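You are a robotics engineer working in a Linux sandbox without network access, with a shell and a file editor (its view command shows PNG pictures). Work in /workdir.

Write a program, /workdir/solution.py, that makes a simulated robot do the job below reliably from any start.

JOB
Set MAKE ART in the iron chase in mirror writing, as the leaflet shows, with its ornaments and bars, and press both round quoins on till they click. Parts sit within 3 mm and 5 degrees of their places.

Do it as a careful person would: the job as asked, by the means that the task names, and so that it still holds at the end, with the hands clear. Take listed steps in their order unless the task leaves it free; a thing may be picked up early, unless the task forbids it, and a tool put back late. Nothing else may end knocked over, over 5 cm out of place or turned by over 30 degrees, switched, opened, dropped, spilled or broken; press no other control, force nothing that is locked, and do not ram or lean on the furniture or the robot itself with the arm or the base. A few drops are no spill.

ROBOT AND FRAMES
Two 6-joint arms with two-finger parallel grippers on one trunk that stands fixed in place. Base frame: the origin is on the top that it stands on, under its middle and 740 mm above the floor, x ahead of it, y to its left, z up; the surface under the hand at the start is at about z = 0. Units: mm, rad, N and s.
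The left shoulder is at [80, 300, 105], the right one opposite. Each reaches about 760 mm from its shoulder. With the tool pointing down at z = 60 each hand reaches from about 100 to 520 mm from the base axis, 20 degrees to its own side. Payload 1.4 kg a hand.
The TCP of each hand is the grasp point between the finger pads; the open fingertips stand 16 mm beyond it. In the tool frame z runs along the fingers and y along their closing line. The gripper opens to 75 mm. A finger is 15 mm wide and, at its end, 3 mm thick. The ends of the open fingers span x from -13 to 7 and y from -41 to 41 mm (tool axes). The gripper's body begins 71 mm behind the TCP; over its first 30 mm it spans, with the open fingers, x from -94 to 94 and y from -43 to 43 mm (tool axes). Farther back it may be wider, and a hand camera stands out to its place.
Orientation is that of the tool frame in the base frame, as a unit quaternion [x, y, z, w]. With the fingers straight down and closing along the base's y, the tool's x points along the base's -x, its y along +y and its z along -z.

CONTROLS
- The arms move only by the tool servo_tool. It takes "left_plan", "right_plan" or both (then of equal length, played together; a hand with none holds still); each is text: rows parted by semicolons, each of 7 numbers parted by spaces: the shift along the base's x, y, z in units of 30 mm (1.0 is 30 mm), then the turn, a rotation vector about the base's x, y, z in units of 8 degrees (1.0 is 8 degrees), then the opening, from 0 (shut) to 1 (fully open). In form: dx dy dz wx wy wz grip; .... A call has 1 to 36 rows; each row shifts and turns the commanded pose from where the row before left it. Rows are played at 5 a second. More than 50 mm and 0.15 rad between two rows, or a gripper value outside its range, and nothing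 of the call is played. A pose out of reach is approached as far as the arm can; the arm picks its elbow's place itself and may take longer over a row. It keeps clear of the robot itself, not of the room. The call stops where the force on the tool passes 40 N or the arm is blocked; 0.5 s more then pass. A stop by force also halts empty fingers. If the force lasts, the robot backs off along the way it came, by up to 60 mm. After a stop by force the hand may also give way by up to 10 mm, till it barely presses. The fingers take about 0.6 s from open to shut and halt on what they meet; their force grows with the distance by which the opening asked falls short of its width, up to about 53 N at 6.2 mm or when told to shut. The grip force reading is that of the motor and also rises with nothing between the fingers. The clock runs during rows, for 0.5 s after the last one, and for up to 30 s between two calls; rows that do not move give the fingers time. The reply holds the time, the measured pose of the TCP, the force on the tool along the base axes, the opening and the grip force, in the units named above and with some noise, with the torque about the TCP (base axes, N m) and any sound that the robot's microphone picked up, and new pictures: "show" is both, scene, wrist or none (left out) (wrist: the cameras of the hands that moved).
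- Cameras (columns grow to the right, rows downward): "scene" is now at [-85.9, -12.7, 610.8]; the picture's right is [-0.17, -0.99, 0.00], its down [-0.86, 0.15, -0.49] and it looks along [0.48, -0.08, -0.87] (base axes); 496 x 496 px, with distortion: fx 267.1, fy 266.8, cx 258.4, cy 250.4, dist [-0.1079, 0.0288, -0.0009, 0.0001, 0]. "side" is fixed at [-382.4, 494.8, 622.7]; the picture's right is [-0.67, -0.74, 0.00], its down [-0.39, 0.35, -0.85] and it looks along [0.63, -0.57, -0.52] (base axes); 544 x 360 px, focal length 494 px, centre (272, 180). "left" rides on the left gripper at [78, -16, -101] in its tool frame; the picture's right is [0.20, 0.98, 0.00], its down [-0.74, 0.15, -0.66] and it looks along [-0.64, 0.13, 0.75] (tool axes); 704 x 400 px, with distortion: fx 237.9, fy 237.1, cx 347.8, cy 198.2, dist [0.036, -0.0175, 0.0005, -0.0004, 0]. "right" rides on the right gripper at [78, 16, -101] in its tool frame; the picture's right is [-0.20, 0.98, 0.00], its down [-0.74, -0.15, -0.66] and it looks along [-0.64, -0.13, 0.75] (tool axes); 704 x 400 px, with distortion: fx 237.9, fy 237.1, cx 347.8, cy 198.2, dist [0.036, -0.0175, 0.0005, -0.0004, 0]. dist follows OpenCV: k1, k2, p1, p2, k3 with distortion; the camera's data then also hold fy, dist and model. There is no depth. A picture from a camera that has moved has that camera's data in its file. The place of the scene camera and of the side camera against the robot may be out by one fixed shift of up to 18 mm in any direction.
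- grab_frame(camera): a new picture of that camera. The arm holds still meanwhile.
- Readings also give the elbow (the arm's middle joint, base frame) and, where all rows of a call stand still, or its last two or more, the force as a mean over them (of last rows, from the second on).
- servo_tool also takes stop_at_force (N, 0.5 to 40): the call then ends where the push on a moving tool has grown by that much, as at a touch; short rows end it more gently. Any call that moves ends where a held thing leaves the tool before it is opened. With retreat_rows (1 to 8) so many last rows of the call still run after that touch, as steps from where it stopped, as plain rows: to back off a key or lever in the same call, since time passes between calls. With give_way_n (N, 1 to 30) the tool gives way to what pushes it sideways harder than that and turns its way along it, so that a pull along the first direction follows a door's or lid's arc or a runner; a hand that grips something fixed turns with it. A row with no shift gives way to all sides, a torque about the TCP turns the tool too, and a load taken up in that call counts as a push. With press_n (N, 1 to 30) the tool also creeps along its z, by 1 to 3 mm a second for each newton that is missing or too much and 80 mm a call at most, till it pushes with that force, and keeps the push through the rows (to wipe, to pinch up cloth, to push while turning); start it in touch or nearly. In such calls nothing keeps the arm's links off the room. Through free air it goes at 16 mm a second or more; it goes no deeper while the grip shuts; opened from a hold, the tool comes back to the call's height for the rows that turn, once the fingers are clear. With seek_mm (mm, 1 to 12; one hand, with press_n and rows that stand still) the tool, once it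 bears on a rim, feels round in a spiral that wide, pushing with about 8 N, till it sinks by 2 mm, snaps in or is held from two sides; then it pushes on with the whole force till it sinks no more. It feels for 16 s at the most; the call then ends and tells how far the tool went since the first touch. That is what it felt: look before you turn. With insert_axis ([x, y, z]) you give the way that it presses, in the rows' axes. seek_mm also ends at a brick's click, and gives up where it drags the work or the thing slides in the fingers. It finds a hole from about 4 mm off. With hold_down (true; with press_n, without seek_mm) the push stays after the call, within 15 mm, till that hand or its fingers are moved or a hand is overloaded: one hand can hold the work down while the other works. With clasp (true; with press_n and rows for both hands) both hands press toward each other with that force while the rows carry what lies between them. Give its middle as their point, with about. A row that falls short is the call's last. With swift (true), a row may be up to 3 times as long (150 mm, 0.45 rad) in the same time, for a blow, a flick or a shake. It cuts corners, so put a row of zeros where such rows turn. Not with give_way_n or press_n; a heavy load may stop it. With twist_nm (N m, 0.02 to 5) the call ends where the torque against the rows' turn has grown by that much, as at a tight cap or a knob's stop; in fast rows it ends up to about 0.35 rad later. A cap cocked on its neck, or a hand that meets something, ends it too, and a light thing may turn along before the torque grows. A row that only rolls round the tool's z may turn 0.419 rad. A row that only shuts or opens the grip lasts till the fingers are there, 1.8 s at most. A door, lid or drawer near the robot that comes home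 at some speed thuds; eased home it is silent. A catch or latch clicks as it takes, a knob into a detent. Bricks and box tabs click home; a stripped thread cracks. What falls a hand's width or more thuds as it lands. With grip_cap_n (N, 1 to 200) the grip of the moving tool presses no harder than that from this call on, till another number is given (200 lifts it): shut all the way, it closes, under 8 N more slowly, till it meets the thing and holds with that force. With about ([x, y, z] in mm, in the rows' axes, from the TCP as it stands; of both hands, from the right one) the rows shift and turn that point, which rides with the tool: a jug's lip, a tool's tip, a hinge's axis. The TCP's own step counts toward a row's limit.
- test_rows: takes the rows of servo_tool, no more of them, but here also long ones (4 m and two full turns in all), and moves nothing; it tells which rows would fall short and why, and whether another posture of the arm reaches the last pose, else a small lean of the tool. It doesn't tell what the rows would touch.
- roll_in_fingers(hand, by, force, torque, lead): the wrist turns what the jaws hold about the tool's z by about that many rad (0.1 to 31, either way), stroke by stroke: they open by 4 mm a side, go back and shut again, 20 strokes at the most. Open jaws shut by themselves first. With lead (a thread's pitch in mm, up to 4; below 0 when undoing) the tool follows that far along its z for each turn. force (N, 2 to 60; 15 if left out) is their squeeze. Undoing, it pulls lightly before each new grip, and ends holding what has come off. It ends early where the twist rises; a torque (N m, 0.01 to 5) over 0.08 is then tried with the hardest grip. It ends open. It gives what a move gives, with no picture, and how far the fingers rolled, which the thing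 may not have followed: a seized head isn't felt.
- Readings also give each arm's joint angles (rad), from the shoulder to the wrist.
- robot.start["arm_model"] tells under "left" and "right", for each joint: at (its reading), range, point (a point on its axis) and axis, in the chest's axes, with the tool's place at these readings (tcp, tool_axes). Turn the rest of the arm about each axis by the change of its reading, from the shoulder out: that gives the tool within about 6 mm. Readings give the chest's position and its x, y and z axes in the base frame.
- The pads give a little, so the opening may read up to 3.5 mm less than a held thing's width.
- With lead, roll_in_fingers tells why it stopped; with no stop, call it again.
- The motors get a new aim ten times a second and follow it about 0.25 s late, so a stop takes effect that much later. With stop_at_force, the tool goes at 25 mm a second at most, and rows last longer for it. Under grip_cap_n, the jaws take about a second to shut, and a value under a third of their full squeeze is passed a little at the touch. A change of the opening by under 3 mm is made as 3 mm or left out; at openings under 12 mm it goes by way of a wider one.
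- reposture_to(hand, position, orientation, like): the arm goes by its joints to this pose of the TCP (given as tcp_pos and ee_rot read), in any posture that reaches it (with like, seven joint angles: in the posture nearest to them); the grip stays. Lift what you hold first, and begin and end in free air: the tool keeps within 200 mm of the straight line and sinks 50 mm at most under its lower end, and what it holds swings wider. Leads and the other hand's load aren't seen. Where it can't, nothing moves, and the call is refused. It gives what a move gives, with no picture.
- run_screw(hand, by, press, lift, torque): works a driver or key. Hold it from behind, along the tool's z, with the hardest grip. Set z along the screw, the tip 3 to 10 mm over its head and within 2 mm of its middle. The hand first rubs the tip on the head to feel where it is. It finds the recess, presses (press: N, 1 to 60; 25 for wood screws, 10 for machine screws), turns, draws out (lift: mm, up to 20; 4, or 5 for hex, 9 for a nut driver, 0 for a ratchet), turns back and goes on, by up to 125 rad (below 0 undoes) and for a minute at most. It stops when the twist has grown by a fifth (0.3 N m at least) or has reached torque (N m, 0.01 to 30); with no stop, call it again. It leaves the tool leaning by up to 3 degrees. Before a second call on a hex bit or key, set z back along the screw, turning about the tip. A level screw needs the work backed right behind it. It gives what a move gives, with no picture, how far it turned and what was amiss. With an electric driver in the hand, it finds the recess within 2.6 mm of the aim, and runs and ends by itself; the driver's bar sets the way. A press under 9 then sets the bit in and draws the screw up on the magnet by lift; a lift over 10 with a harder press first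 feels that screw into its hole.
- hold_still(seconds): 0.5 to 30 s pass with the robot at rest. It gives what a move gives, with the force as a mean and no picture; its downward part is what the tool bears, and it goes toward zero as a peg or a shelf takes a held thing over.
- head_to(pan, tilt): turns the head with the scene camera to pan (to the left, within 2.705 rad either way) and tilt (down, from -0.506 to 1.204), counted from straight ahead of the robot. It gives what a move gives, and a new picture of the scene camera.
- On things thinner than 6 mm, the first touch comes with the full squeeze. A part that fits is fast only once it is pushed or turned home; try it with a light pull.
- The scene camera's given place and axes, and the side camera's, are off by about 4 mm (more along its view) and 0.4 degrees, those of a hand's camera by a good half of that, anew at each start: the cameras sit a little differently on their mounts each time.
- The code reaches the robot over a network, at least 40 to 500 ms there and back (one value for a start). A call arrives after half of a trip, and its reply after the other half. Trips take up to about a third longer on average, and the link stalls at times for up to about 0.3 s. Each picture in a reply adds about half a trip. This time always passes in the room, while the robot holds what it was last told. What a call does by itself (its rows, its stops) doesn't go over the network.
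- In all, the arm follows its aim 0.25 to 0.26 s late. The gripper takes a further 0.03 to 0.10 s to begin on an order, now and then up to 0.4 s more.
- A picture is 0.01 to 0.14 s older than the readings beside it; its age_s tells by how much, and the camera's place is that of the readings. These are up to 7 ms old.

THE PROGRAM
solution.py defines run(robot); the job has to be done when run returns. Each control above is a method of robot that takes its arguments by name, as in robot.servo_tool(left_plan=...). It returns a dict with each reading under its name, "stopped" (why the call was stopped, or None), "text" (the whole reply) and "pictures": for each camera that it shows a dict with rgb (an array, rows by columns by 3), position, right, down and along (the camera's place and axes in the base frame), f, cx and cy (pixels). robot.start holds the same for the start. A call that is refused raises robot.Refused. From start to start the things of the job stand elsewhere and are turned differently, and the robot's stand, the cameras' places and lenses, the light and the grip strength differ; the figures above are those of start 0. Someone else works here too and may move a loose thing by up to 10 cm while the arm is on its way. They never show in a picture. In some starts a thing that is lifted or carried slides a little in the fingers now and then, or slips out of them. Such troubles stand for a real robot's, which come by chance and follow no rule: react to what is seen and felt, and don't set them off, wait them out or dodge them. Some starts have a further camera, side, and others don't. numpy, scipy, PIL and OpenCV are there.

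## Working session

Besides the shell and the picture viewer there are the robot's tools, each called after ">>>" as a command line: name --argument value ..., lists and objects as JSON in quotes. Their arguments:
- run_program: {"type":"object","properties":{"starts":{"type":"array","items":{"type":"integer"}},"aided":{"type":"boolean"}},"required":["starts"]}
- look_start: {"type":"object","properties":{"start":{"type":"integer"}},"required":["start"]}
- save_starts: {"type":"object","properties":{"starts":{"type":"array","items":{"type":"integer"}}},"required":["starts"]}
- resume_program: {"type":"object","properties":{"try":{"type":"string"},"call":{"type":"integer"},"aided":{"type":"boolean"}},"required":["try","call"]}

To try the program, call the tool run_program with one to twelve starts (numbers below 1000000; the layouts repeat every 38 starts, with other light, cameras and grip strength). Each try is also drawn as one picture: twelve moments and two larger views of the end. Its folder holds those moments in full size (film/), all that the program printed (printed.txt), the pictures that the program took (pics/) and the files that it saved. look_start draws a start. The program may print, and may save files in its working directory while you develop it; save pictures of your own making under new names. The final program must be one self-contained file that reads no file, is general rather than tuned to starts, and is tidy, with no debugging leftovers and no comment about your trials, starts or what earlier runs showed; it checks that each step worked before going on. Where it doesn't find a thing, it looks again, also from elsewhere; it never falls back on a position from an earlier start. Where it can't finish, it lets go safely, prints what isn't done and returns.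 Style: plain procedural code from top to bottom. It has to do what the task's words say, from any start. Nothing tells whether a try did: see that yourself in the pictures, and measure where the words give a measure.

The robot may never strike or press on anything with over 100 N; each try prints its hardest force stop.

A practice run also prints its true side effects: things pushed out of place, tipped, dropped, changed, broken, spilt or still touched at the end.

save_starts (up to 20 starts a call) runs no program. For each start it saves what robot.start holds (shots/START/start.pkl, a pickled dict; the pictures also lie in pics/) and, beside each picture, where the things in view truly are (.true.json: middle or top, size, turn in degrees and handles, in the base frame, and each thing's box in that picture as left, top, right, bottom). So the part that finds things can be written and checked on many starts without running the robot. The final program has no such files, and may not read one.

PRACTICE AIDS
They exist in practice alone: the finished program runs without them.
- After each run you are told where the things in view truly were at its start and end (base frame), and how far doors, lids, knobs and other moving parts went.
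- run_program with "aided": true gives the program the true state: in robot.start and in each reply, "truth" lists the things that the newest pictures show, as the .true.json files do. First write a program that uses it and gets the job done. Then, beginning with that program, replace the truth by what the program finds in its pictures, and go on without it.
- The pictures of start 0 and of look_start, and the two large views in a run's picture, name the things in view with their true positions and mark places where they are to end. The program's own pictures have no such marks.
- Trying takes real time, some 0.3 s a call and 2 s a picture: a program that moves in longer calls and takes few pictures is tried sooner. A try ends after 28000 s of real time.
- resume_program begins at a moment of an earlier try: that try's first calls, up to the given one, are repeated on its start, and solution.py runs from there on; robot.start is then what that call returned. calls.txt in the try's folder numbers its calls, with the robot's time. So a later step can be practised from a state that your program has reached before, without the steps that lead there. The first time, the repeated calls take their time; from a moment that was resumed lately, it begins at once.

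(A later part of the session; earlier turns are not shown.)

```bash
cd /workdir && cat src/10_head.py src/85_work.py
```

```text
"""Sets the printing form MAKE ART in the iron chase and locks it with the two quoins.

Units are mm, rad and N. Poses are 4 x 4 matrices. The frame of the chase and of each part has its
origin in the middle of its underside, x along the lines of type and y up the letters.
"""
import re
from itertools import product
from types import SimpleNamespace as Record

import cv2
import numpy as np
from scipy.ndimage import gaussian_filter1d, maximum_filter1d
from scipy.spatial.transform import Rotation

# ---------------------------------------------------------------- the form, as the leaflet shows it

OUTER, INNER, WALL_TOP, FLOOR = (102.5, 83.8), (88.5, 69.8), 13., 5.
PINS, PIN_TOP = ((-75.5, 14.2), (20.5, -56.8)), 15.
BLOCK_TOP, GLYPH_TOP, QUOIN_FOOT, BORE = 21., 23.2, 11.1, 4.
SIZE = {'M': (40, 42, BLOCK_TOP), 'A': (34, 42, BLOCK_TOP), 'K': (33, 42, BLOCK_TOP), 'E': (28, 42, BLOCK_TOP),
        'R': (32, 42, BLOCK_TOP), 'T': (30, 42, BLOCK_TOP), 'diamond': (20, 42, BLOCK_TOP),
        'tree': (20, 42, BLOCK_TOP), 'long bar': (136, 14, 14), 'side bar': (110, 14, 14), 'quoin': (26, 26, 19)}
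HALF_TURN_ALIKE = ('diamond', 'long bar', 'side bar')
LENGTHWISE = {'long bar': 0, 'side bar': 1}   # the chase's axis along which a bar lies
GLYPHS = {
    'M': [[(-18, 18.6), (-18, -18.4), (-11.1, -18.4), (-10.7, 6.7), (-3.4, -12.8), (3.4, -12.8), (10.7, 6.7),
           (11.1, -18.4), (18, -18.4), (18, 18.6), (7.3, 18.6), (0, -2.5), (-7.3, 18.6)]],
    'A': [[(-3.8, 18.5), (-14.9, -18.3), (-7.3, -18.3), (-5.1, -11), (5.1, -11), (7.3, -18.3), (14.9, -18.3),
           (3.8, 18.5)], [(0, 5.4), (3, -4.4), (-3, -4.4)]],
    'K': [[(14.3, 18.4), (7.3, 18.4), (7.2, .8), (-5.4, 18.4), (-13.6, 18.4), (-3.5, 3.7), (-14.2, -18.3),
           (-6, -18.3), (1.8, -2.9), (7.3, -4.2), (7.3, -18.3), (14.3, -18.3)]],
    'E': [[(11.9, 18.3), (-11.9, 18.3), (-11.9, 11.5), (4.9, 11.5), (4.9, 3.2), (-8.2, 3.2), (-8.2, -3.2),
           (4.9, -3.2), (4.9, -11.5), (-11.9, -11.5), (-11.9, -18.3), (11.9, -18.3)]],
    'R': [[(13.8, 18.5), (-1.7, 18.5), (-7.9, 16.9), (-12, 12.8), (-13.7, 7.6), (-12.1, 1.9), (-6.3, -3.3),
           (-14, -18.5), (-5.8, -18.5), (1.7, -3.7), (6.7, -3.8), (6.7, -18.5), (13.8, -18.5)],
          [(-6.2, 10), (-2.2, 12), (6.7, 11.9), (6.7, 2.8), (-3.3, 2.9), (-6.3, 5.8)]],
    'T': [[(-12.9, 18.4), (-12.9, 11.2), (-3.6, 11.2), (-3.6, -18.5), (3.6, -18.5), (3.6, 11.2), (12.9, 11.2),
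           (12.9, 18.4)]],
    'diamond': [[(0, 15), (-8, 0), (0, -15), (8, 0)]],
    'tree': [[(0, 18.8), (-5.6, 2), (-2.6, 1.4), (-7.8, -11.4), (-2, -11.7), (-1.9, -19), (1.9, -19), (2, -11.7),
              (7.8, -11.4), (2.6, 1.4), (5.6, 2)]]}
# Kind, x, y and turn of each place in the chase, in the leaflet's order.
PLACES = (('M', 68.5, 48.8, 0), ('A', 31.5, 48.8, 0), ('K', -2, 48.8, 0), ('E', -32.5, 48.8, 0),
          ('long bar', 20.5, 20.8, 0),
          ('diamond', 78.5, -7.2, 0), ('A', 51.5, -7.2, 0), ('R', 18.5, -7.2, 0), ('T', -12.5, -7.2, 0),
          ('tree', -37.5, -7.2, 0),
          ('long bar', 20.5, -35.2, 0), ('side bar', -54.5, 14.8, np.pi / 2),
          ('quoin', *PINS[0], 0), ('quoin', *PINS[1], 0))

# ---------------------------------------------------------------- the robot

HANDS = ('left', 'right')
BASE = {'left': np.array([60., 300., 105.]), 'right': np.array([60., -300., 105.])}
JOINT_AT = np.array([[0, 0, 0], [20, 0, 0], [20, 0, 264], [265, 0, 324], [265, 0, 250], [265, 0, 250]], float)
JOINT_AXIS = np.array([[0, 0, 1], [0, 1, 0], [0, 1, 0], [0, 1, 0], [1, 0, 0], [0, 0, 1]], float)
JOINT_LOW = np.array([-2.55, -1.50, -1.17, -3.05, -1.48, -2.05])
JOINT_HIGH = np.array([2.55, 2.0, 1.45, -0.04, 1.48, 2.05])
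# How far a joint's command has to lead it, backward and forward, and how much more for each mm of reach.
FRICTION = np.array([[-.0045, -.002, -.009, -.008, -.006, -.0065], [.0045, .006, .008, .005, .006, .0065]])
PER_REACH = np.array([[0, -3.6e-5, 0, 0, 0, 0], [0, 1.1e-5, 1.4e-5, 0, 0, 0]])
BACKLASH = np.array([.003, .0015, 0, 0, 0, 0])         # how far a link trails its motor
STIFFNESS = np.array([80, 80, 80, 10, 10, 10]) * 1e3   # N mm for each rad that a joint is held off its command
SHOULDER, WRIST = [1], [3, 4, 5]
TIP, WRIST_AT = np.array([0., 0., 18.]), np.array([-44, 0, -166.3])   # in the tool's frame
DOWN = np.diag([-1., 1., -1.])
# Outline of a finger as its camera sees it: tool x, distance from its gripping face, tool z.
FINGER = np.array([[-47.2, 2.1, -33], [-10.7, -.1, 8], [-1.8, .2, 16], [5.2, 1.4, 16], [6.3, 2.5, 16],
                   [6.5, 7.5, -12.5], [6.7, 21.4, -46]])
MOUNT = {'left': ((-.599, -.4884, 1.3038), (78, -16, -101)), 'right': ((-.5152, -.6325, 1.6896), (78, 16, -101))}


class GiveUp(Exception):
    """The job can't be carried on."""


class Setback(Exception):
    """A step didn't work; it can be tried anew after a fresh look."""


# ---------------------------------------------------------------- picking, placing and pushing

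def seat_of(number):
    return flat(*PLACES[number][1:], FLOOR)


def go_over(job, arm, goal, height=HOVER):
    rise(job, arm)
    if not travel(job, arm, raised(goal, height)):
        arm.troubles.append(ik(arm.hand, goal))
        raise Setback('the %s hand did not get through' % arm.hand)


def let_go(job, arm, opening):
    """Opens the fingers, which also ends a push, and lifts the hand off."""
    part, arm.load = arm.load, None
    part.held = False
    set_opening(job, arm, opening)
    rise(job, arm, 38)


def pick(job, part, plan):
    """Grips a part, lifts it and measures how it sits between the fingers."""
    arm, grip = use(job, plan.arm.hand), plan.grip
    arm.troubles.append(ik(arm.hand, part.pose @ grip.pose))
    rise(job, arm)
    set_opening(job, arm, plan.opening)
    go_over(job, arm, part.pose @ grip.pose)
    for within in (4., 2., 2.):
        before = part.pose
        view = look(job, arm)
        if not see_loose(job, view, part, within):
            lose(job, part, before)
        if part.pose[:3, 2] @ before[:3, 2] < 0:
            raise Setback('the %s lies the other way round' % part.kind)
        if part.kind == 'quoin':
            part.pose = part.pose @ flat(0, 0, yaw_of(inv(part.pose) @ before))
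        goal = part.pose @ grip.pose
        if miss(job, arm, goal)[0] < 8:
            break
        settle(job, arm, raised(goal, HOVER), 3., 5.)
    if part.kind in GLYPHS and not toppled(part) and not in_chase(job, part.pose[:3, 3]):
        arm.levels.append(part.pose[:3, 3])
    note_parts(job, view, part)
    if not any(other is part for other in job.parts):
        raise Setback('the %s was misread' % part.kind)
    if room_on_way_down(goal, balls_of(arm), obstacles(job, arm, goal[:3, 3], part)) < -1:
        raise Setback('something lies beside the %s' % part.kind)
    if settle(job, arm, above(arm, goal, 20), 1.5, 4.) or miss(job, arm, goal)[0] < 4:
        settle(job, arm, goal, 1.5)
    if np.abs(miss(job, arm, goal)).max() > 5:
        job.lost_at = part.pose[:3, 3]
        raise Setback('the fingers met something beside the %s' % part.kind)
    off = twist_between(goal, tool_pose(job, arm)) * (1, 0, 1, 0, 1, 0)
    part.in_hand, part.width = inv(nudged(grip.pose, off)), grip.width
    set_opening(job, arm, 0)
    if abs(arm.opening + 1.5 - grip.width) > 3.5:
        set_opening(job, arm, plan.opening)
        lose(job, part, part.pose, 'the fingers did not close on the %s')
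    arm.load, part.held, arm.troubles = part, True, arm.troubles[:-1]
    rise(job, arm)
    see_held(job, look(job, arm), part)


def lay_down(job, arm, spot):
    """Lays what the hand holds on the table."""
    part, spot = arm.load, raised(spot, level_at(job, arm, spot[:3, 3]))
    go_over(job, arm, spot @ inv(part.in_hand))
    view = look(job, arm)
    see_held(job, view, part)
    note_parts(job, view)
    goal = spot @ inv(part.in_hand)
    if clearance([goal], balls_of(arm), obstacles(job, arm)) < 1:
        arm.troubles.append(ik(arm.hand, goal))
        raise Setback('something lies where the %s was to go' % part.kind)
    settle(job, arm, above(arm, goal, 12), 3., 4.)
    creep(job, arm, raised(goal, -5))
    before, part.relayed = part.pose, True
    part.pose = at_rest(part.kind, tool_pose(job, arm) @ part.in_hand)
    let_go(job, arm, part.width + 16)
    if abs(part.pose[2, 2] - before[2, 2]) > .5:
        lose(job, part, part.pose, 'the %s was turned over and has to be read anew')


def put_aside(job, arm):
    """Lays what the hand holds on the nearest free spot of the table."""
    part, spots = arm.load, free_spots(job, arm.load, lie_of(arm.load))
    if len(spots):
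        goals = spots @ inv(part.in_hand)
        costs = strain(job, arm, goals) + np.linalg.norm(goals[:, :3, 3] - tool_pose(job, arm)[:3, 3], axis=1) / 200
        for k in np.argsort(costs)[:min(200, np.isfinite(costs).sum())]:
            if roomy(job, arm, part, goals[k], part.width):
                return lay_down(job, arm, spots[k])
    raise GiveUp('there is no room to lay the %s down' % part.kind)


def aim_at(job, arm, seat):
    """Looks at the chase and at what the hand holds. Gives the tool's pose with the part at that seat."""
    view = look(job, arm)
    keep_chase(job, view)
    see_held(job, view, arm.load)
    return job.chase @ seat @ inv(arm.load.in_hand)


def set_in(job, arm, seat):
    """Lowers a block or bar into the chase short of its seat, and slides it there as far as the fingers allow.
    A bar is not slid lengthwise, as its far end may be high enough to ride onto the wall."""
    part = arm.load
    drop, _ = drop_for(job, arm, part, part.in_hand, part.width, seat)
    go_over(job, arm, job.chase @ drop @ inv(part.in_hand))
    for _ in range(3):
        settle(job, arm, above(arm, aim_at(job, arm, drop), 25), 3., 4.)
        goal = aim_at(job, arm, drop)
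        if settle(job, arm, above(arm, goal, 25), 1., 5.) and settle(job, arm, above(arm, goal, 1), 2., 2.):
            break
        rise(job, arm)
    else:
        arm.troubles.append(ik(arm.hand, goal))
        raise Setback('the %s does not go down into the chase' % part.kind)
    short = (seat - drop)[:3, 3] * (np.arange(3) != LENGTHWISE.get(part.kind))
    balls, boxes = hand_balls(arm.hand, part.width + 3), obstacles(job, arm, goal[:3, 3])
    for way in np.array([(1, 1, 0), (1, 0, 0), (0, 1, 0), (0, 0, 0)]) * (short > 0):
        end = job.chase @ shift(*(way * (short + 2))) @ drop @ inv(part.in_hand)
        if clearance([end], balls, boxes) > .8:
            break
    for over, height in ((4, 1), (2, -3)) if way.any() else ((0, -3),):
        glide(job, arm, job.chase @ shift(*(way * (short + over) + (0, 0, height))) @ drop @ inv(part.in_hand), 4)
    trace('say', job, 'released', way, (inv(job.chase) @ tool_pose(job, arm) @ part.in_hand)[2] - (0, 0, 0, FLOOR))  #D
    part.seat = shift(*(way * short)) @ drop
    let_go(job, arm, part.width + 4)


def measure(job, part):
    """Measures a part in the chase. One that doesn't lie flat there is looked for anew."""
    arm, good_views = job.arms[job.hand], 0
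    set_opening(job, arm, 75)
    for attempt, within in enumerate((2.5, 4., 6., 6.)):
        point = pose_of(job, part)[:3, 3]
        view = look_at(job, arm, point, height=70, turn=attempt - 2) if attempt or arm.parked else look(job, arm)
        if view is not None and see_chase(job, view):
            good_views += 1
            if see_seated(job, view, part, within):
                return
        chase_may_have_moved(job, 3.)
    if good_views:
        lose(job, part, pose_of(job, part))
    job.chase_lost = True
    raise Setback('lost sight of the chase')


def unseat(job, part):
    """Counts a part in the chase as loose again, so that it is picked up anew."""
    part.pose, part.seat, part.place, part.pushes = pose_of(job, part), None, None, []
    raise Setback('the %s is not in its place' % part.kind)


def push(job, part, axis, gap):
    """Pushes a part with the shut fingers along the chase's x (0) or y (1) till it bears.
    Tells whether there was room to try."""
    plan, way = plan_push(job, part, axis, gap), np.eye(3)[axis]
    if plan is None:
        return False
    arm, pose, back = plan
    behind = shift(*(way * -back)) @ pose
    rise(job, use(job, arm.hand))
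    arm.asked = 0.
    arm.troubles.append(ik(arm.hand, job.chase @ behind))
    go_over(job, arm, job.chase @ behind, 26)
    keep_chase(job, look(job, arm))
    if settle(job, arm, above(arm, job.chase @ behind, 17), 1.2, 4.) and settle(job, arm, job.chase @ behind, 2.):
        glide(job, arm, job.chase @ shift(*(way * (gap + 2))) @ pose, 4)
        bear(job, arm, TIP, 2.5 * job.chase[:3, axis])
        glide(job, arm, job.chase @ shift(*(way * (gap - 1 - back))) @ pose)
        part.seat, part.pushes = shift(*(way * gap)) @ part.seat, part.pushes + [axis]
        arm.troubles.pop()
    rise(job, arm, 38)
    chase_may_have_moved(job, 1.)
    return True


def offset_of(part):
    """How far a part is short of its place along the chase's x and y, and how far it is turned."""
    seat = seat_of(part.place)
    skew = wrap(yaw_of(inv(seat) @ part.seat), 2 * np.pi / len(turns_of(part.kind)))
    return seat[:2, 3] - part.seat[:2, 3], 0. if part.kind == 'quoin' else skew


def tighten(job, part):
    """Pushes a part till it lies against its neighbours. A bar is pushed at least once each way, first lengthwise.
    What little play can't be pushed out is left to the pushes on the parts that follow."""
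    for attempt in range(8):
        measure(job, part)
        gaps, skew = offset_of(part)
        trace('say', job, 'gaps', part.kind, gaps, np.degrees(skew))  #D
        play = gaps + abs(skew) * np.abs(part.seat[1::-1, :2]) @ SIZE[part.kind][:2] / 4
        urge = play + 3 * (abs(skew) > .06)
        if part.kind in LENGTHWISE:
            urge += [(axis not in part.pushes) * (30 if axis == LENGTHWISE[part.kind] else 3) for axis in (0, 1)]
        axes = [axis for axis in np.argsort(-urge) if urge[axis] > min(1.1 + .3 * attempt, 2.2) and attempt < 7]
        if not any(push(job, part, axis, max(0., gaps[axis])) for axis in axes):
            break
    if play.max() > 6 or gaps.min() < -3 or abs(skew) > .15:
        unseat(job, part)
    part.seat, part.done = seat_of(part.place) if play.max() < 2.2 else part.seat, True
```

```bash
cd /workdir && cat src/50_move.py src/90_run.py
```

```text
# ---------------------------------------------------------------- moving an arm

def read_joints(hand, reply):
    return ik(hand, frame(Rotation.from_quat(reply[hand + '_ee_rot']).as_matrix(), reply[hand + '_tcp_pos']))


def new_arm(hand, reply):
    """q is the joints' reading, aim their command, and play what the links lag behind the reading. troubles are
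    postures in which a step went wrong, and levels are points of the table as this arm has measured them."""
    q, first = read_joints(hand, reply), 6 * HANDS.index(hand)
    return Record(hand=hand, slots=slice(first, first + 6), q=q, aim=q.copy(), play=np.zeros(6),
                  mount=frame(rot(MOUNT[hand][0]), MOUNT[hand][1]), opening=reply[hand + '_opening'],
                  asked=75., load=None, troubles=[], levels=[], parked=False, rest=.6 * np.sign(BASE[hand][1]))


def true_joints(job, arm):
    return arm.q + job.belief[arm.slots] + arm.play


def tool_pose(job, arm):
    return fk(arm.hand, true_joints(job, arm))


def lose(job, part, pose, why='lost sight of the %s'):
    """Forgets a part that may not be where it was thought to be, and notes where to look for it."""
    job.parts = [other for other in job.parts if other is not part]
    job.lost_at = pose[:3, 3] * (1, 1, 0)
    job.lost_kinds.add(part.kind)
    for arm in job.arms.values():
        if arm.load is part:
            arm.load = None
    raise Setback(why % part.kind)


def rows_for(hand, a, b):
    step = twist_between(fk(hand, a), fk(hand, b))
    return int(max(np.linalg.norm(step[:3]) / 38, np.linalg.norm(step[3:]) / .125)) + 1


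def rows_through(arm, commands):
    """The plan that takes the arm's command through these joint angles, one row for each."""
    poses = [fk(arm.hand, q) for q in [arm.aim, *commands]]
    rows = [np.r_[(b[:3, 3] - a[:3, 3]) / 30, np.degrees(turn_of(b[:3, :3] @ a[:3, :3].T)) / 8, arm.asked / 75]
            for a, b in zip(poses, poses[1:])]
    return {arm.hand + '_plan': '; '.join(' '.join('%.5f' % value for value in row) for row in rows)}


def playable(job, arm, commands):
    """How many of these joint commands the robot would play before the arm came too near to its own body."""
    places = np.array([fk(arm.hand, q)[:3, 3] for q in commands])
    if np.abs(np.subtract(commands, arm.aim)).max() == 0 or distances(places, robot_boxes()).min() > 170:
        return len(commands)
    short = re.search(r'fall short: row (\d+)', job.robot.test_rows(**rows_through(arm, commands))['text'])
    return int(short[1]) - 1 if short else len(commands)


def send(job, arm, commands, still=2, **options):
    """Plays one row for each of the joint commands, then rows that stand still, and takes the readings."""
    stops = [arm.aim] + [np.clip(q, JOINT_LOW, JOINT_HIGH) for q in commands]
    commands = [q for a, b in zip(stops, stops[1:]) for q in np.linspace(a, b, rows_for(arm.hand, a, b) + 1)[1:]]
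    commands += [stops[-1]] * still
    while commands:
        batch, commands = commands[:36], commands[36:]
        count = playable(job, arm, batch)
        barred, batch = count < len(batch), batch[:count] or [arm.aim]
        reply = job.robot.servo_tool(**rows_through(arm, batch), **options)
        q = read_joints(arm.hand, reply)
        arm.play = np.clip(arm.play - q + arm.q, -BACKLASH, BACKLASH)
        arm.q, arm.opening, arm.parked = q, reply[arm.hand + '_opening'], False
        arm.aim = q if reply['stopped'] else batch[-1]
        trace('send', job, arm, reply)  #D
        if barred: trace('say', job, 'BARRED', count)  #D
        job.clicked |= re.search('heard:.*(snap|click)', reply['text']) is not None
        reply['stopped'] = reply['stopped'] or barred or 'out of reach' in reply['text']
        if reply['stopped']:
            break
    if arm.load is not None and arm.asked == 0:
        if reply['stopped'] and still > 1:
            send(job, arm, [], still=1)
        if arm.opening < arm.load.width - 7:
            lose(job, arm.load, tool_pose(job, arm), 'the %s slipped out of the fingers')
    return reply


def friction(arm, q):
    return FRICTION + PER_REACH * np.linalg.norm(fk(arm.hand, q)[:2, 3] - BASE[arm.hand][:2])


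def follow(job, arm, path, ease_off=True):
    """Takes the arm through true joint angles, with commands that make up for friction and backlash.
    ease_off first takes back what the command lies beyond something that the hand has met."""
    here, play, lead, commands = true_joints(job, arm), arm.play, arm.aim - arm.q, []
    if ease_off:
        lead = np.clip(lead, *1.5 * friction(arm, here))
    for q in path:
        step, (back, forth) = q - here, friction(arm, q)
        moving = np.abs(step) > (.0008, .001, .0015, .0015, .002, .003)
        needed = np.where(step > 0, np.maximum(forth, lead - step / 2), np.minimum(back, lead - step / 2))
        lead, play = np.where(moving, needed, lead), np.where(moving, -np.sign(step) * BACKLASH, play)
        if not commands:
            commands.append(here - job.belief[arm.slots] - play + lead)
        here = np.where(moving, q, here)
        commands.append(here - job.belief[arm.slots] - play + lead)
    return send(job, arm, commands)


def runs_free(arm):
    """Notes that the hand touches nothing, so that the command can't lie much beyond the friction."""
    lead, band = arm.aim - arm.q, friction(arm, arm.q)
    arm.aim = arm.q + np.clip(.8 * lead + .2 * np.clip(lead, *band), *2.5 * band)


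def slacken(job, arm):
    """Puts the command of each joint in the middle of its friction, where the joint holds best."""
    send(job, arm, [arm.q + friction(arm, arm.q).mean(0)])


def straight(hand, start, goal, step):
    """Joint angles along the straight line between two poses of the tool, so many mm apart."""
    way, turn = goal[:3, 3] - start[:3, 3], turn_of(goal[:3, :3] @ start[:3, :3].T)
    count = int(max(np.linalg.norm(way) / step, np.linalg.norm(turn) / .06)) + 1
    return list(ik(hand, np.array([frame(rot(turn * share) @ start[:3, :3], start[:3, 3] + way * share)
                                   for share in np.linspace(0, 1, count + 1)[1:]])))


def glide(job, arm, goal, step=8., ease_off=True):
    return follow(job, arm, straight(arm.hand, tool_pose(job, arm), goal, step), ease_off)


def fine_joints(hand, q, goal, slack=0.):
    """Joint angles that give the fingertips their place and turn in goal while base and elbow stay as in q, and
    the shoulder too if that leaves the height within slack. The hand tilts a little, but as friction holds those
    joints fast, the move ends more exactly than one of all joints."""
    for which in (WRIST, WRIST + SHOULDER):
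        found = q.copy()
        for _ in range(4):
            pose, origins, axes = chain(hand, found)
            tip = apply(pose, TIP)
            off = np.r_[turn_of(goal[:3, :3] @ pose[:3, :3].T)[2], apply(goal, TIP) - tip]
            slopes = np.c_[axes[:, 2], np.cross(axes, tip - origins)][which, :len(which)]
            found[which] += np.clip(np.linalg.solve(slopes.T, off[:len(which)]), -.2, .2)
        if abs(off[3]) < slack:
            break
    return found


def above(arm, goal, up):
    """The pose so far over the goal from which a fine move gets there without a tilt."""
    return fk(arm.hand, fine_joints(arm.hand, ik(arm.hand, goal), raised(goal, up)))


def creep(job, arm, goal, which=SHOULDER + WRIST, slack=0., ease_off=True):
    """Makes a fine move, or only the share that some joints have in it."""
    here = true_joints(job, arm)
    there = np.where(np.isin(range(6), which), fine_joints(arm.hand, here, goal, slack), here)
    rows = int(np.linalg.norm((fk(arm.hand, there) - fk(arm.hand, here))[:3, 3]) / 4) + 1
    return follow(job, arm, np.linspace(here, there, rows + 1)[1:], ease_off)


def miss(job, arm, goal):
    """How far the fingertips are from a pose, sideways and upward. A turn counts as it shows 50 mm away."""
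    pose = tool_pose(job, arm)
    off, turn = apply(pose, TIP) - apply(goal, TIP), turn_of(pose[:3, :3] @ goal[:3, :3].T)
    return max(np.linalg.norm(off[:2]), 50 * abs(turn[2])), off[2]


def settle(job, arm, goal, within, slack=2.5):
    """Moves the tool to a pose and corrects it by the readings. Tells whether it got there or met something."""
    for attempt in range(6):
        aside, over = miss(job, arm, goal)
        fine = fine_joints(arm.hand, true_joints(job, arm), goal, slack)
        near = np.linalg.norm(twist_between(goal, fk(arm.hand, fine))[3:]) < .03 + .008 * attempt
        trace('settle', job, arm, attempt, aside, over, near)  #D
        if near and aside < within + .3 * attempt and abs(over) < slack + .2 * attempt:
            return True
        if attempt == 5 or attempt > 0 and over > slack + (6.5 if attempt == 1 else 2.5):
            trace('say', job, 'BLOCKED' if attempt < 5 else 'UNSETTLED', aside, over)  #D
            return aside < within + 3 and abs(over) < slack + 2.5
        if near:
            reply = creep(job, arm, goal, slack=slack, ease_off=attempt == 0)
        else:
            reply = glide(job, arm, goal, ease_off=attempt == 0)
        if reply['stopped']:
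            return False


def lead_for(hand, q, point, force):
    """How far the commands must lie beyond the joints for a point of the tool to push with a force."""
    pose, origins, axes = chain(hand, q)
    return np.cross(axes, apply(pose, point) - origins) @ force / STIFFNESS


def bear(job, arm, point, force):
    """Pushes with a point of the tool with a force, given along the base's axes, and eases off again."""
    lead = lead_for(arm.hand, true_joints(job, arm), point, force)
    ramp = list(np.linspace(0, 1, int(np.linalg.norm(force) / 3) + 4)[1:])
    rest = arm.q + np.clip(arm.aim - arm.q, *friction(arm, arm.q))
    if send(job, arm, [rest + share * lead for share in ramp + [1] * 4 + ramp[::-2]] + [arm.q])['stopped']:
        send(job, arm, np.linspace(arm.aim, arm.q, 5)[1:])


def set_opening(job, arm, opening):
    arm.asked = float(np.clip(opening, 0, 75))
    return send(job, arm, [], still=4)


def balls_of(arm):
    balls = hand_balls(arm.hand, max(arm.opening, arm.asked))
    return balls if arm.load is None else np.vstack([balls, part_balls(arm.load.kind, arm.load.in_hand)])


def swing(hand, start, goal, balls):
    """Poses from start to goal, even in the joints and in the height of the hand's lowest point."""
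    q0, q1 = ik(hand, start), ik(hand, goal)
    coarse = [fk(hand, q) for q in np.linspace(q0, q1, 7)]
    need = max(max(np.linalg.norm(d[:3]) / 30, np.linalg.norm(d[3:]) / .115)
               for d in map(twist_between, coarse, coarse[1:]))
    count = int(6 * need) + 1
    heights = np.linspace(lowest(start, balls), lowest(goal, balls), count + 1)
    poses = [fk(hand, q) for q in np.linspace(q0, q1, count + 1)]
    return [raised(T, height - lowest(T, balls)) for T, height in zip(poses, heights)][1:]


def drawn_in(hand, pose, balls, radius, height):
    """The pose pulled toward the arm's foot, with the hand's lowest point at a height."""
    wrist = apply(pose, WRIST_AT) - BASE[hand]
    inward = wrist[:2] * min(0, radius / np.linalg.norm(wrist[:2]) - 1)
    return shift(*inward, height - lowest(pose, balls)) @ pose


def folded(arm, yaw, height=35., lean=.2):
    return tool(BASE[arm.hand] + rot([0, 0, yaw]) @ (185, 0, height), yaw, lean)


def find_route(job, arm, goal, beyond=()):
    """Joint angles that take the hand over the things on the table and round the tall ones, or None.
    The robot must allow them, and the joint angles beyond as well."""
    start, balls = tool_pose(job, arm), balls_of(arm)
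    berths = [(boxes, min(wanted, clearance([start, goal], balls, boxes) - 1))
              for boxes, wanted in [(obstacles(job, arm), 8), (job.tins, 8)] + [([b], 28) for b in job.furniture]]
    wrist_berth = min(22, wrist_room(job, arm.hand, [start, goal]).min() - 1)
    routes = [[]] + [[drawn_in(arm.hand, T, balls, radius, height) for T in ends]
                     for height in (45, 80, 130) for radius in (600, 380, 320, 260, 200)
                     for ends in ([start], [goal], [start, goal])]
    routes += [[folded(arm, ik(arm.hand, T)[0], *high) for T in (start, goal)] for high in ((120, .5), (260, 1.1))]
    best, found = -.7, None
    for route in routes:
        stops = [start] + route + [goal]
        poses = [T for a, b in zip(stops, stops[1:]) for T in swing(arm.hand, a, b, balls)]
        if not reachable(job, arm, poses, .01).all():
            continue
        spare = min((clearance(poses, balls, boxes) - berth) / max(berth, 8) for boxes, berth in berths)
        spare = min(spare, (wrist_room(job, arm.hand, poses).min() - wrist_berth) / 22)
        if spare > best:
            joints = list(ik(arm.hand, np.array(poses)))
            some = joints[::-1 - len(joints) // 28][::-1]
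            count = playable(job, arm, np.array(some + list(beyond)) - job.belief[arm.slots])
            if count == len(some) + len(beyond):
                best, found = spare, joints
            if best >= 0 or len(some) - 1 <= count < len(some) + len(beyond):
                break
    trace('travel', job, arm, best, [round(berth) for _, berth in berths], route)  #D
    return found


def travel(job, arm, goal):
    """Takes the hand to a pose by a clear route. Tells whether it got there."""
    joints = find_route(job, arm, goal)
    if joints is None:
        return False
    joints = [true_joints(job, arm)] + joints
    eased = [np.mean(joints[:2], 0)] + joints[1:-1] + [np.mean(joints[-2:], 0), joints[-1]]
    arrived = not follow(job, arm, eased)['stopped'] and np.abs(miss(job, arm, goal)).max() < 15
    if arrived:
        runs_free(arm)
    return arrived


def rise(job, arm, height=40.):
    """Lifts the hand straight up till its lowest point is at that height, at first by a fine move."""
    for short in (2, 6):
        here, pose = true_joints(job, arm), tool_pose(job, arm)
        lift = height - lowest(pose, balls_of(arm))
        if lift > short:
            far = lift > 18 and reachable(job, arm, [raised(pose, lift)], .01)[0]
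            first = fine_joints(arm.hand, here, raised(pose, 15 if far else lift))
            rest = straight(arm.hand, fk(arm.hand, first), raised(pose, lift), 10) if far else []
            if follow(job, arm, list(np.linspace(here, first, 4)[1:]) + rest)['stopped']:
                outward = rot([0, 0, here[0]]) @ (4 * short, 0, 0)
                glide(job, arm, shift(*outward) @ raised(pose, lift))


def park(job, arm):
    """Folds an arm away to its own side."""
    if arm.parked:
        return
    rise(job, arm)
    side, balls = np.sign(BASE[arm.hand][1]), balls_of(arm)
    for need in (45, 20):
        for yaw in side * np.array([.6, .9, .3, 1.2, 1.5, 0]):
            goal = folded(arm, yaw)
            if clearance([goal], balls, obstacles(job)) > need and travel(job, arm, goal):
                arm.parked, arm.rest = True, yaw
                return
    raise GiveUp('the %s arm finds no way to its resting place' % arm.hand)


def use(job, hand):
    """The arm to work with, once the other one is out of the way."""
    park(job, job.arms[HANDS[1 - HANDS.index(hand)]])
    job.hand = hand
    return job.arms[hand]


# ---------------------------------------------------------------- the job

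def get_bearings(job):
    """Folds the arms in, finds the leaflet and the chase, and learns the arms' errors."""
    if job.furniture: return  #D
    if not find_leaflet(job, [scene_view(job, job.robot.start)]):
        for arm in job.arms.values():
            glide(job, arm, folded(arm, arm.q[0]), 20)
        survey(job, find_leaflet)
    for arm in job.arms.values():
        park(job, arm)
        find_mount(job, arm)
    views = survey(job, lambda job, views: find_chase(job, views) and find_leaflet(job, views))
    sights = [(view, job.chase) for view in views]
    for hand in sorted(HANDS, key=lambda hand: -np.linalg.norm(BASE[hand] - job.chase[:3, 3])):
        sights += calibrate(job, hand)
    signs = [pin_signs(view, chase) for view, chase in sights]
    trace('say', job, 'pins', np.array(signs), 'belief', job.belief[:12] * 1e3, job.belief[12:])  #D
    if sum(signs) < 0:
        job.belief[CHASE] += (0, 0, np.pi)
        job.chase = job.chase @ flat(0, 0, np.pi)
    for view in views:
        view.pose = camera_pose(view, job.belief)
    find_leaflet(job, views)


def choose(job, number):
    """The part for a place, with the cheapest plan for it that the robot allows."""
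    kind = PLACES[number][0]
    for stir in [6.] * 10 + [3.] * 10 + [1.] * 10:
        plans = [(part, plan_for(job, part, seat_of(number))) for part in loose_parts(job, kind)]
        if not any(plan for _, plan in plans):
            break
        part, plan = min(((part, plan) for part, plan in plans if plan), key=lambda pair: pair[1].cost)
        arm, end = use(job, plan.arm.hand), job.chase @ plan.seat if plan.spot is None else plan.spot
        force = 33 if kind == 'quoin' and plan.spot is None else 3
        rise(job, arm)
        if can_work_at(job, arm, part.pose @ plan.grip.pose, 1, stir) and \
                can_work_at(job, arm, end @ plan.grip.pose, force, stir):
            return part, plan
    if not loose_parts(job, kind):
        raise GiveUp('no %s is to be seen' % kind)
    lose(job, loose_parts(job, kind)[0], loose_parts(job, kind)[0].pose, 'found no way to take the %s')


def fetch(job, number):
    """Takes a part to the place with that number, or on the table to where a second grip can."""
    kind = PLACES[number][0]
    for turn in (0, .9, -.9):
        if not loose_parts(job, kind):
            search_table(job, turn)
    part, plan = choose(job, number)
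    trace('say', job, 'PLAN', kind, plan.arm.hand, plan.grip.cost, plan.grip.width, plan.opening, plan.cost, None if plan.spot is None else plan.spot[:2, 3])  #D
    pick(job, part, plan)
    if plan.spot is not None:
        lay_down(job, plan.arm, plan.spot)
    else:
        (set_quoin if kind == 'quoin' else set_in)(job, plan.arm, plan.seat)
        part.place = number


def recover(job):
    """Frees the hand and looks where the trouble was."""
    arm = job.arms[job.hand]
    rise(job, arm)
    if job.chase_lost:
        find_chase_again(job)
    if arm.load is not None:
        part = arm.load
        put_aside(job, arm)
        lose(job, part, part.pose, 'the %s was laid aside and has to be read anew')
    set_opening(job, arm, 75)
    if job.lost_at is not None:
        view, job.lost_at = look_at(job, arm, job.lost_at), None
        if view is not None:
            note_parts(job, view)


def check_form(job):
    """Looks at the locked form from several sides. A part that is off its place counts as not done."""
    arm, seated = job.arms[job.hand], [part for part in job.parts if part.done and part.kind != 'quoin']
    offsets = {part.place: [] for part in seated}
    set_opening(job, arm, 75)
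    for x, y, turn in ((-20, 20, -.8), (20, 20, .8), (-40, 0, .8), (40, 0, -.8)):
        view = look_at(job, arm, apply(job.chase, (x, y, 0)), height=95, turn=turn, ahead=.5)
        chase_may_have_moved(job, 3.)
        if view is not None and see_chase(job, view):
            for part in seated:
                there = see_seated(job, view, part, 1.5)
                if there is not None:
                    offsets[part.place].append(np.hstack(offset_of(part)) if there else np.full(3, np.inf))
                part.seat = seat_of(part.place)
    for part in seated:
        if len(offsets[part.place]) > 1:
            x, y, skew = np.percentile(np.abs(offsets[part.place]), 50, axis=0, method='lower')
            trace('say', job, 'check', part.kind, len(offsets[part.place]), np.array([x, y, np.degrees(skew)]))  #D
            part.done = np.hypot(x, y) < 2.7 and skew < .08


def open_places(job):
    filled = [part.place for part in job.parts if part.done]
    return [number for number in range(len(PLACES)) if number not in filled]


def next_step(job):
    """Works on the first open place in the leaflet's order."""
    number = open_places(job)[0]
    trace('state', job, number, PLACES[number][0])  #D
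    part = next((part for part in job.parts if part.place == number), None)
    if part is None:
        fetch(job, number)
    elif part.kind == 'quoin':
        press_quoin(job, part)
    else:
        tighten(job, part)


def set_form(job):
    """Fills the places and checks the form; after a setback it looks anew and goes on."""
    setbacks, shaken = 0, False
    for _ in range(10 * len(PLACES)):
        try:
            (recover if shaken else next_step)(job)
            shaken = False
            if not open_places(job):
                check_form(job)
                setbacks += 8
        except (Setback, job.robot.Refused) as trouble:
            print('Trying again:', trouble)
            trace('say', job, 'SETBACK', trouble)  #D
            setbacks, shaken = setbacks + 1, True
        if not open_places(job):
            return
        if setbacks > 24:
            break
    raise GiveUp('too many setbacks')


def stand_back(job):
    """Lays down what is still held, and takes the hands away."""
    for arm in sorted(job.arms.values(), key=lambda arm: arm.hand != job.hand):
        for step in (put_aside, park) if arm.load is not None else (park,):
            try:
                step(job, arm)
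            except (Setback, GiveUp, job.robot.Refused) as trouble:
                print('While clearing the hands:', trouble)
                if arm.load is not None:
                    glide(job, arm, raised(tool_pose(job, arm), -lowest(tool_pose(job, arm), balls_of(arm))))
                    let_go(job, arm, arm.load.width + 10)


def new_job(robot):
    return Record(robot=robot, arms={hand: new_arm(hand, robot.start) for hand in HANDS}, hand='left',
                  belief=np.zeros(21), doubt=np.diag(FIRST_DOUBT ** 2), chase=np.eye(4), parts=[], furniture=[],
                  tins=[], bare=np.zeros(GROUND.shape[:2], bool), lost_at=None, lost_kinds=set(), chase_lost=False,
                  clicked=False)


def run(robot):
    robot = Spy(robot)  #D
    job = new_job(robot)
    job = resumed(job)  #D
    try:
        get_bearings(job)
        set_form(job)
    except (GiveUp, robot.Refused) as trouble:
        print('Stopped:', trouble)
    trace('state', job, 'end')  #D
    stand_back(job)
    for number in open_places(job):
        print('Not done: the %s of place %d' % (PLACES[number][0], number + 1))
    if not open_places(job):
        print('The form is set and both quoins have clicked.')
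    trace('end', job)  #D
```

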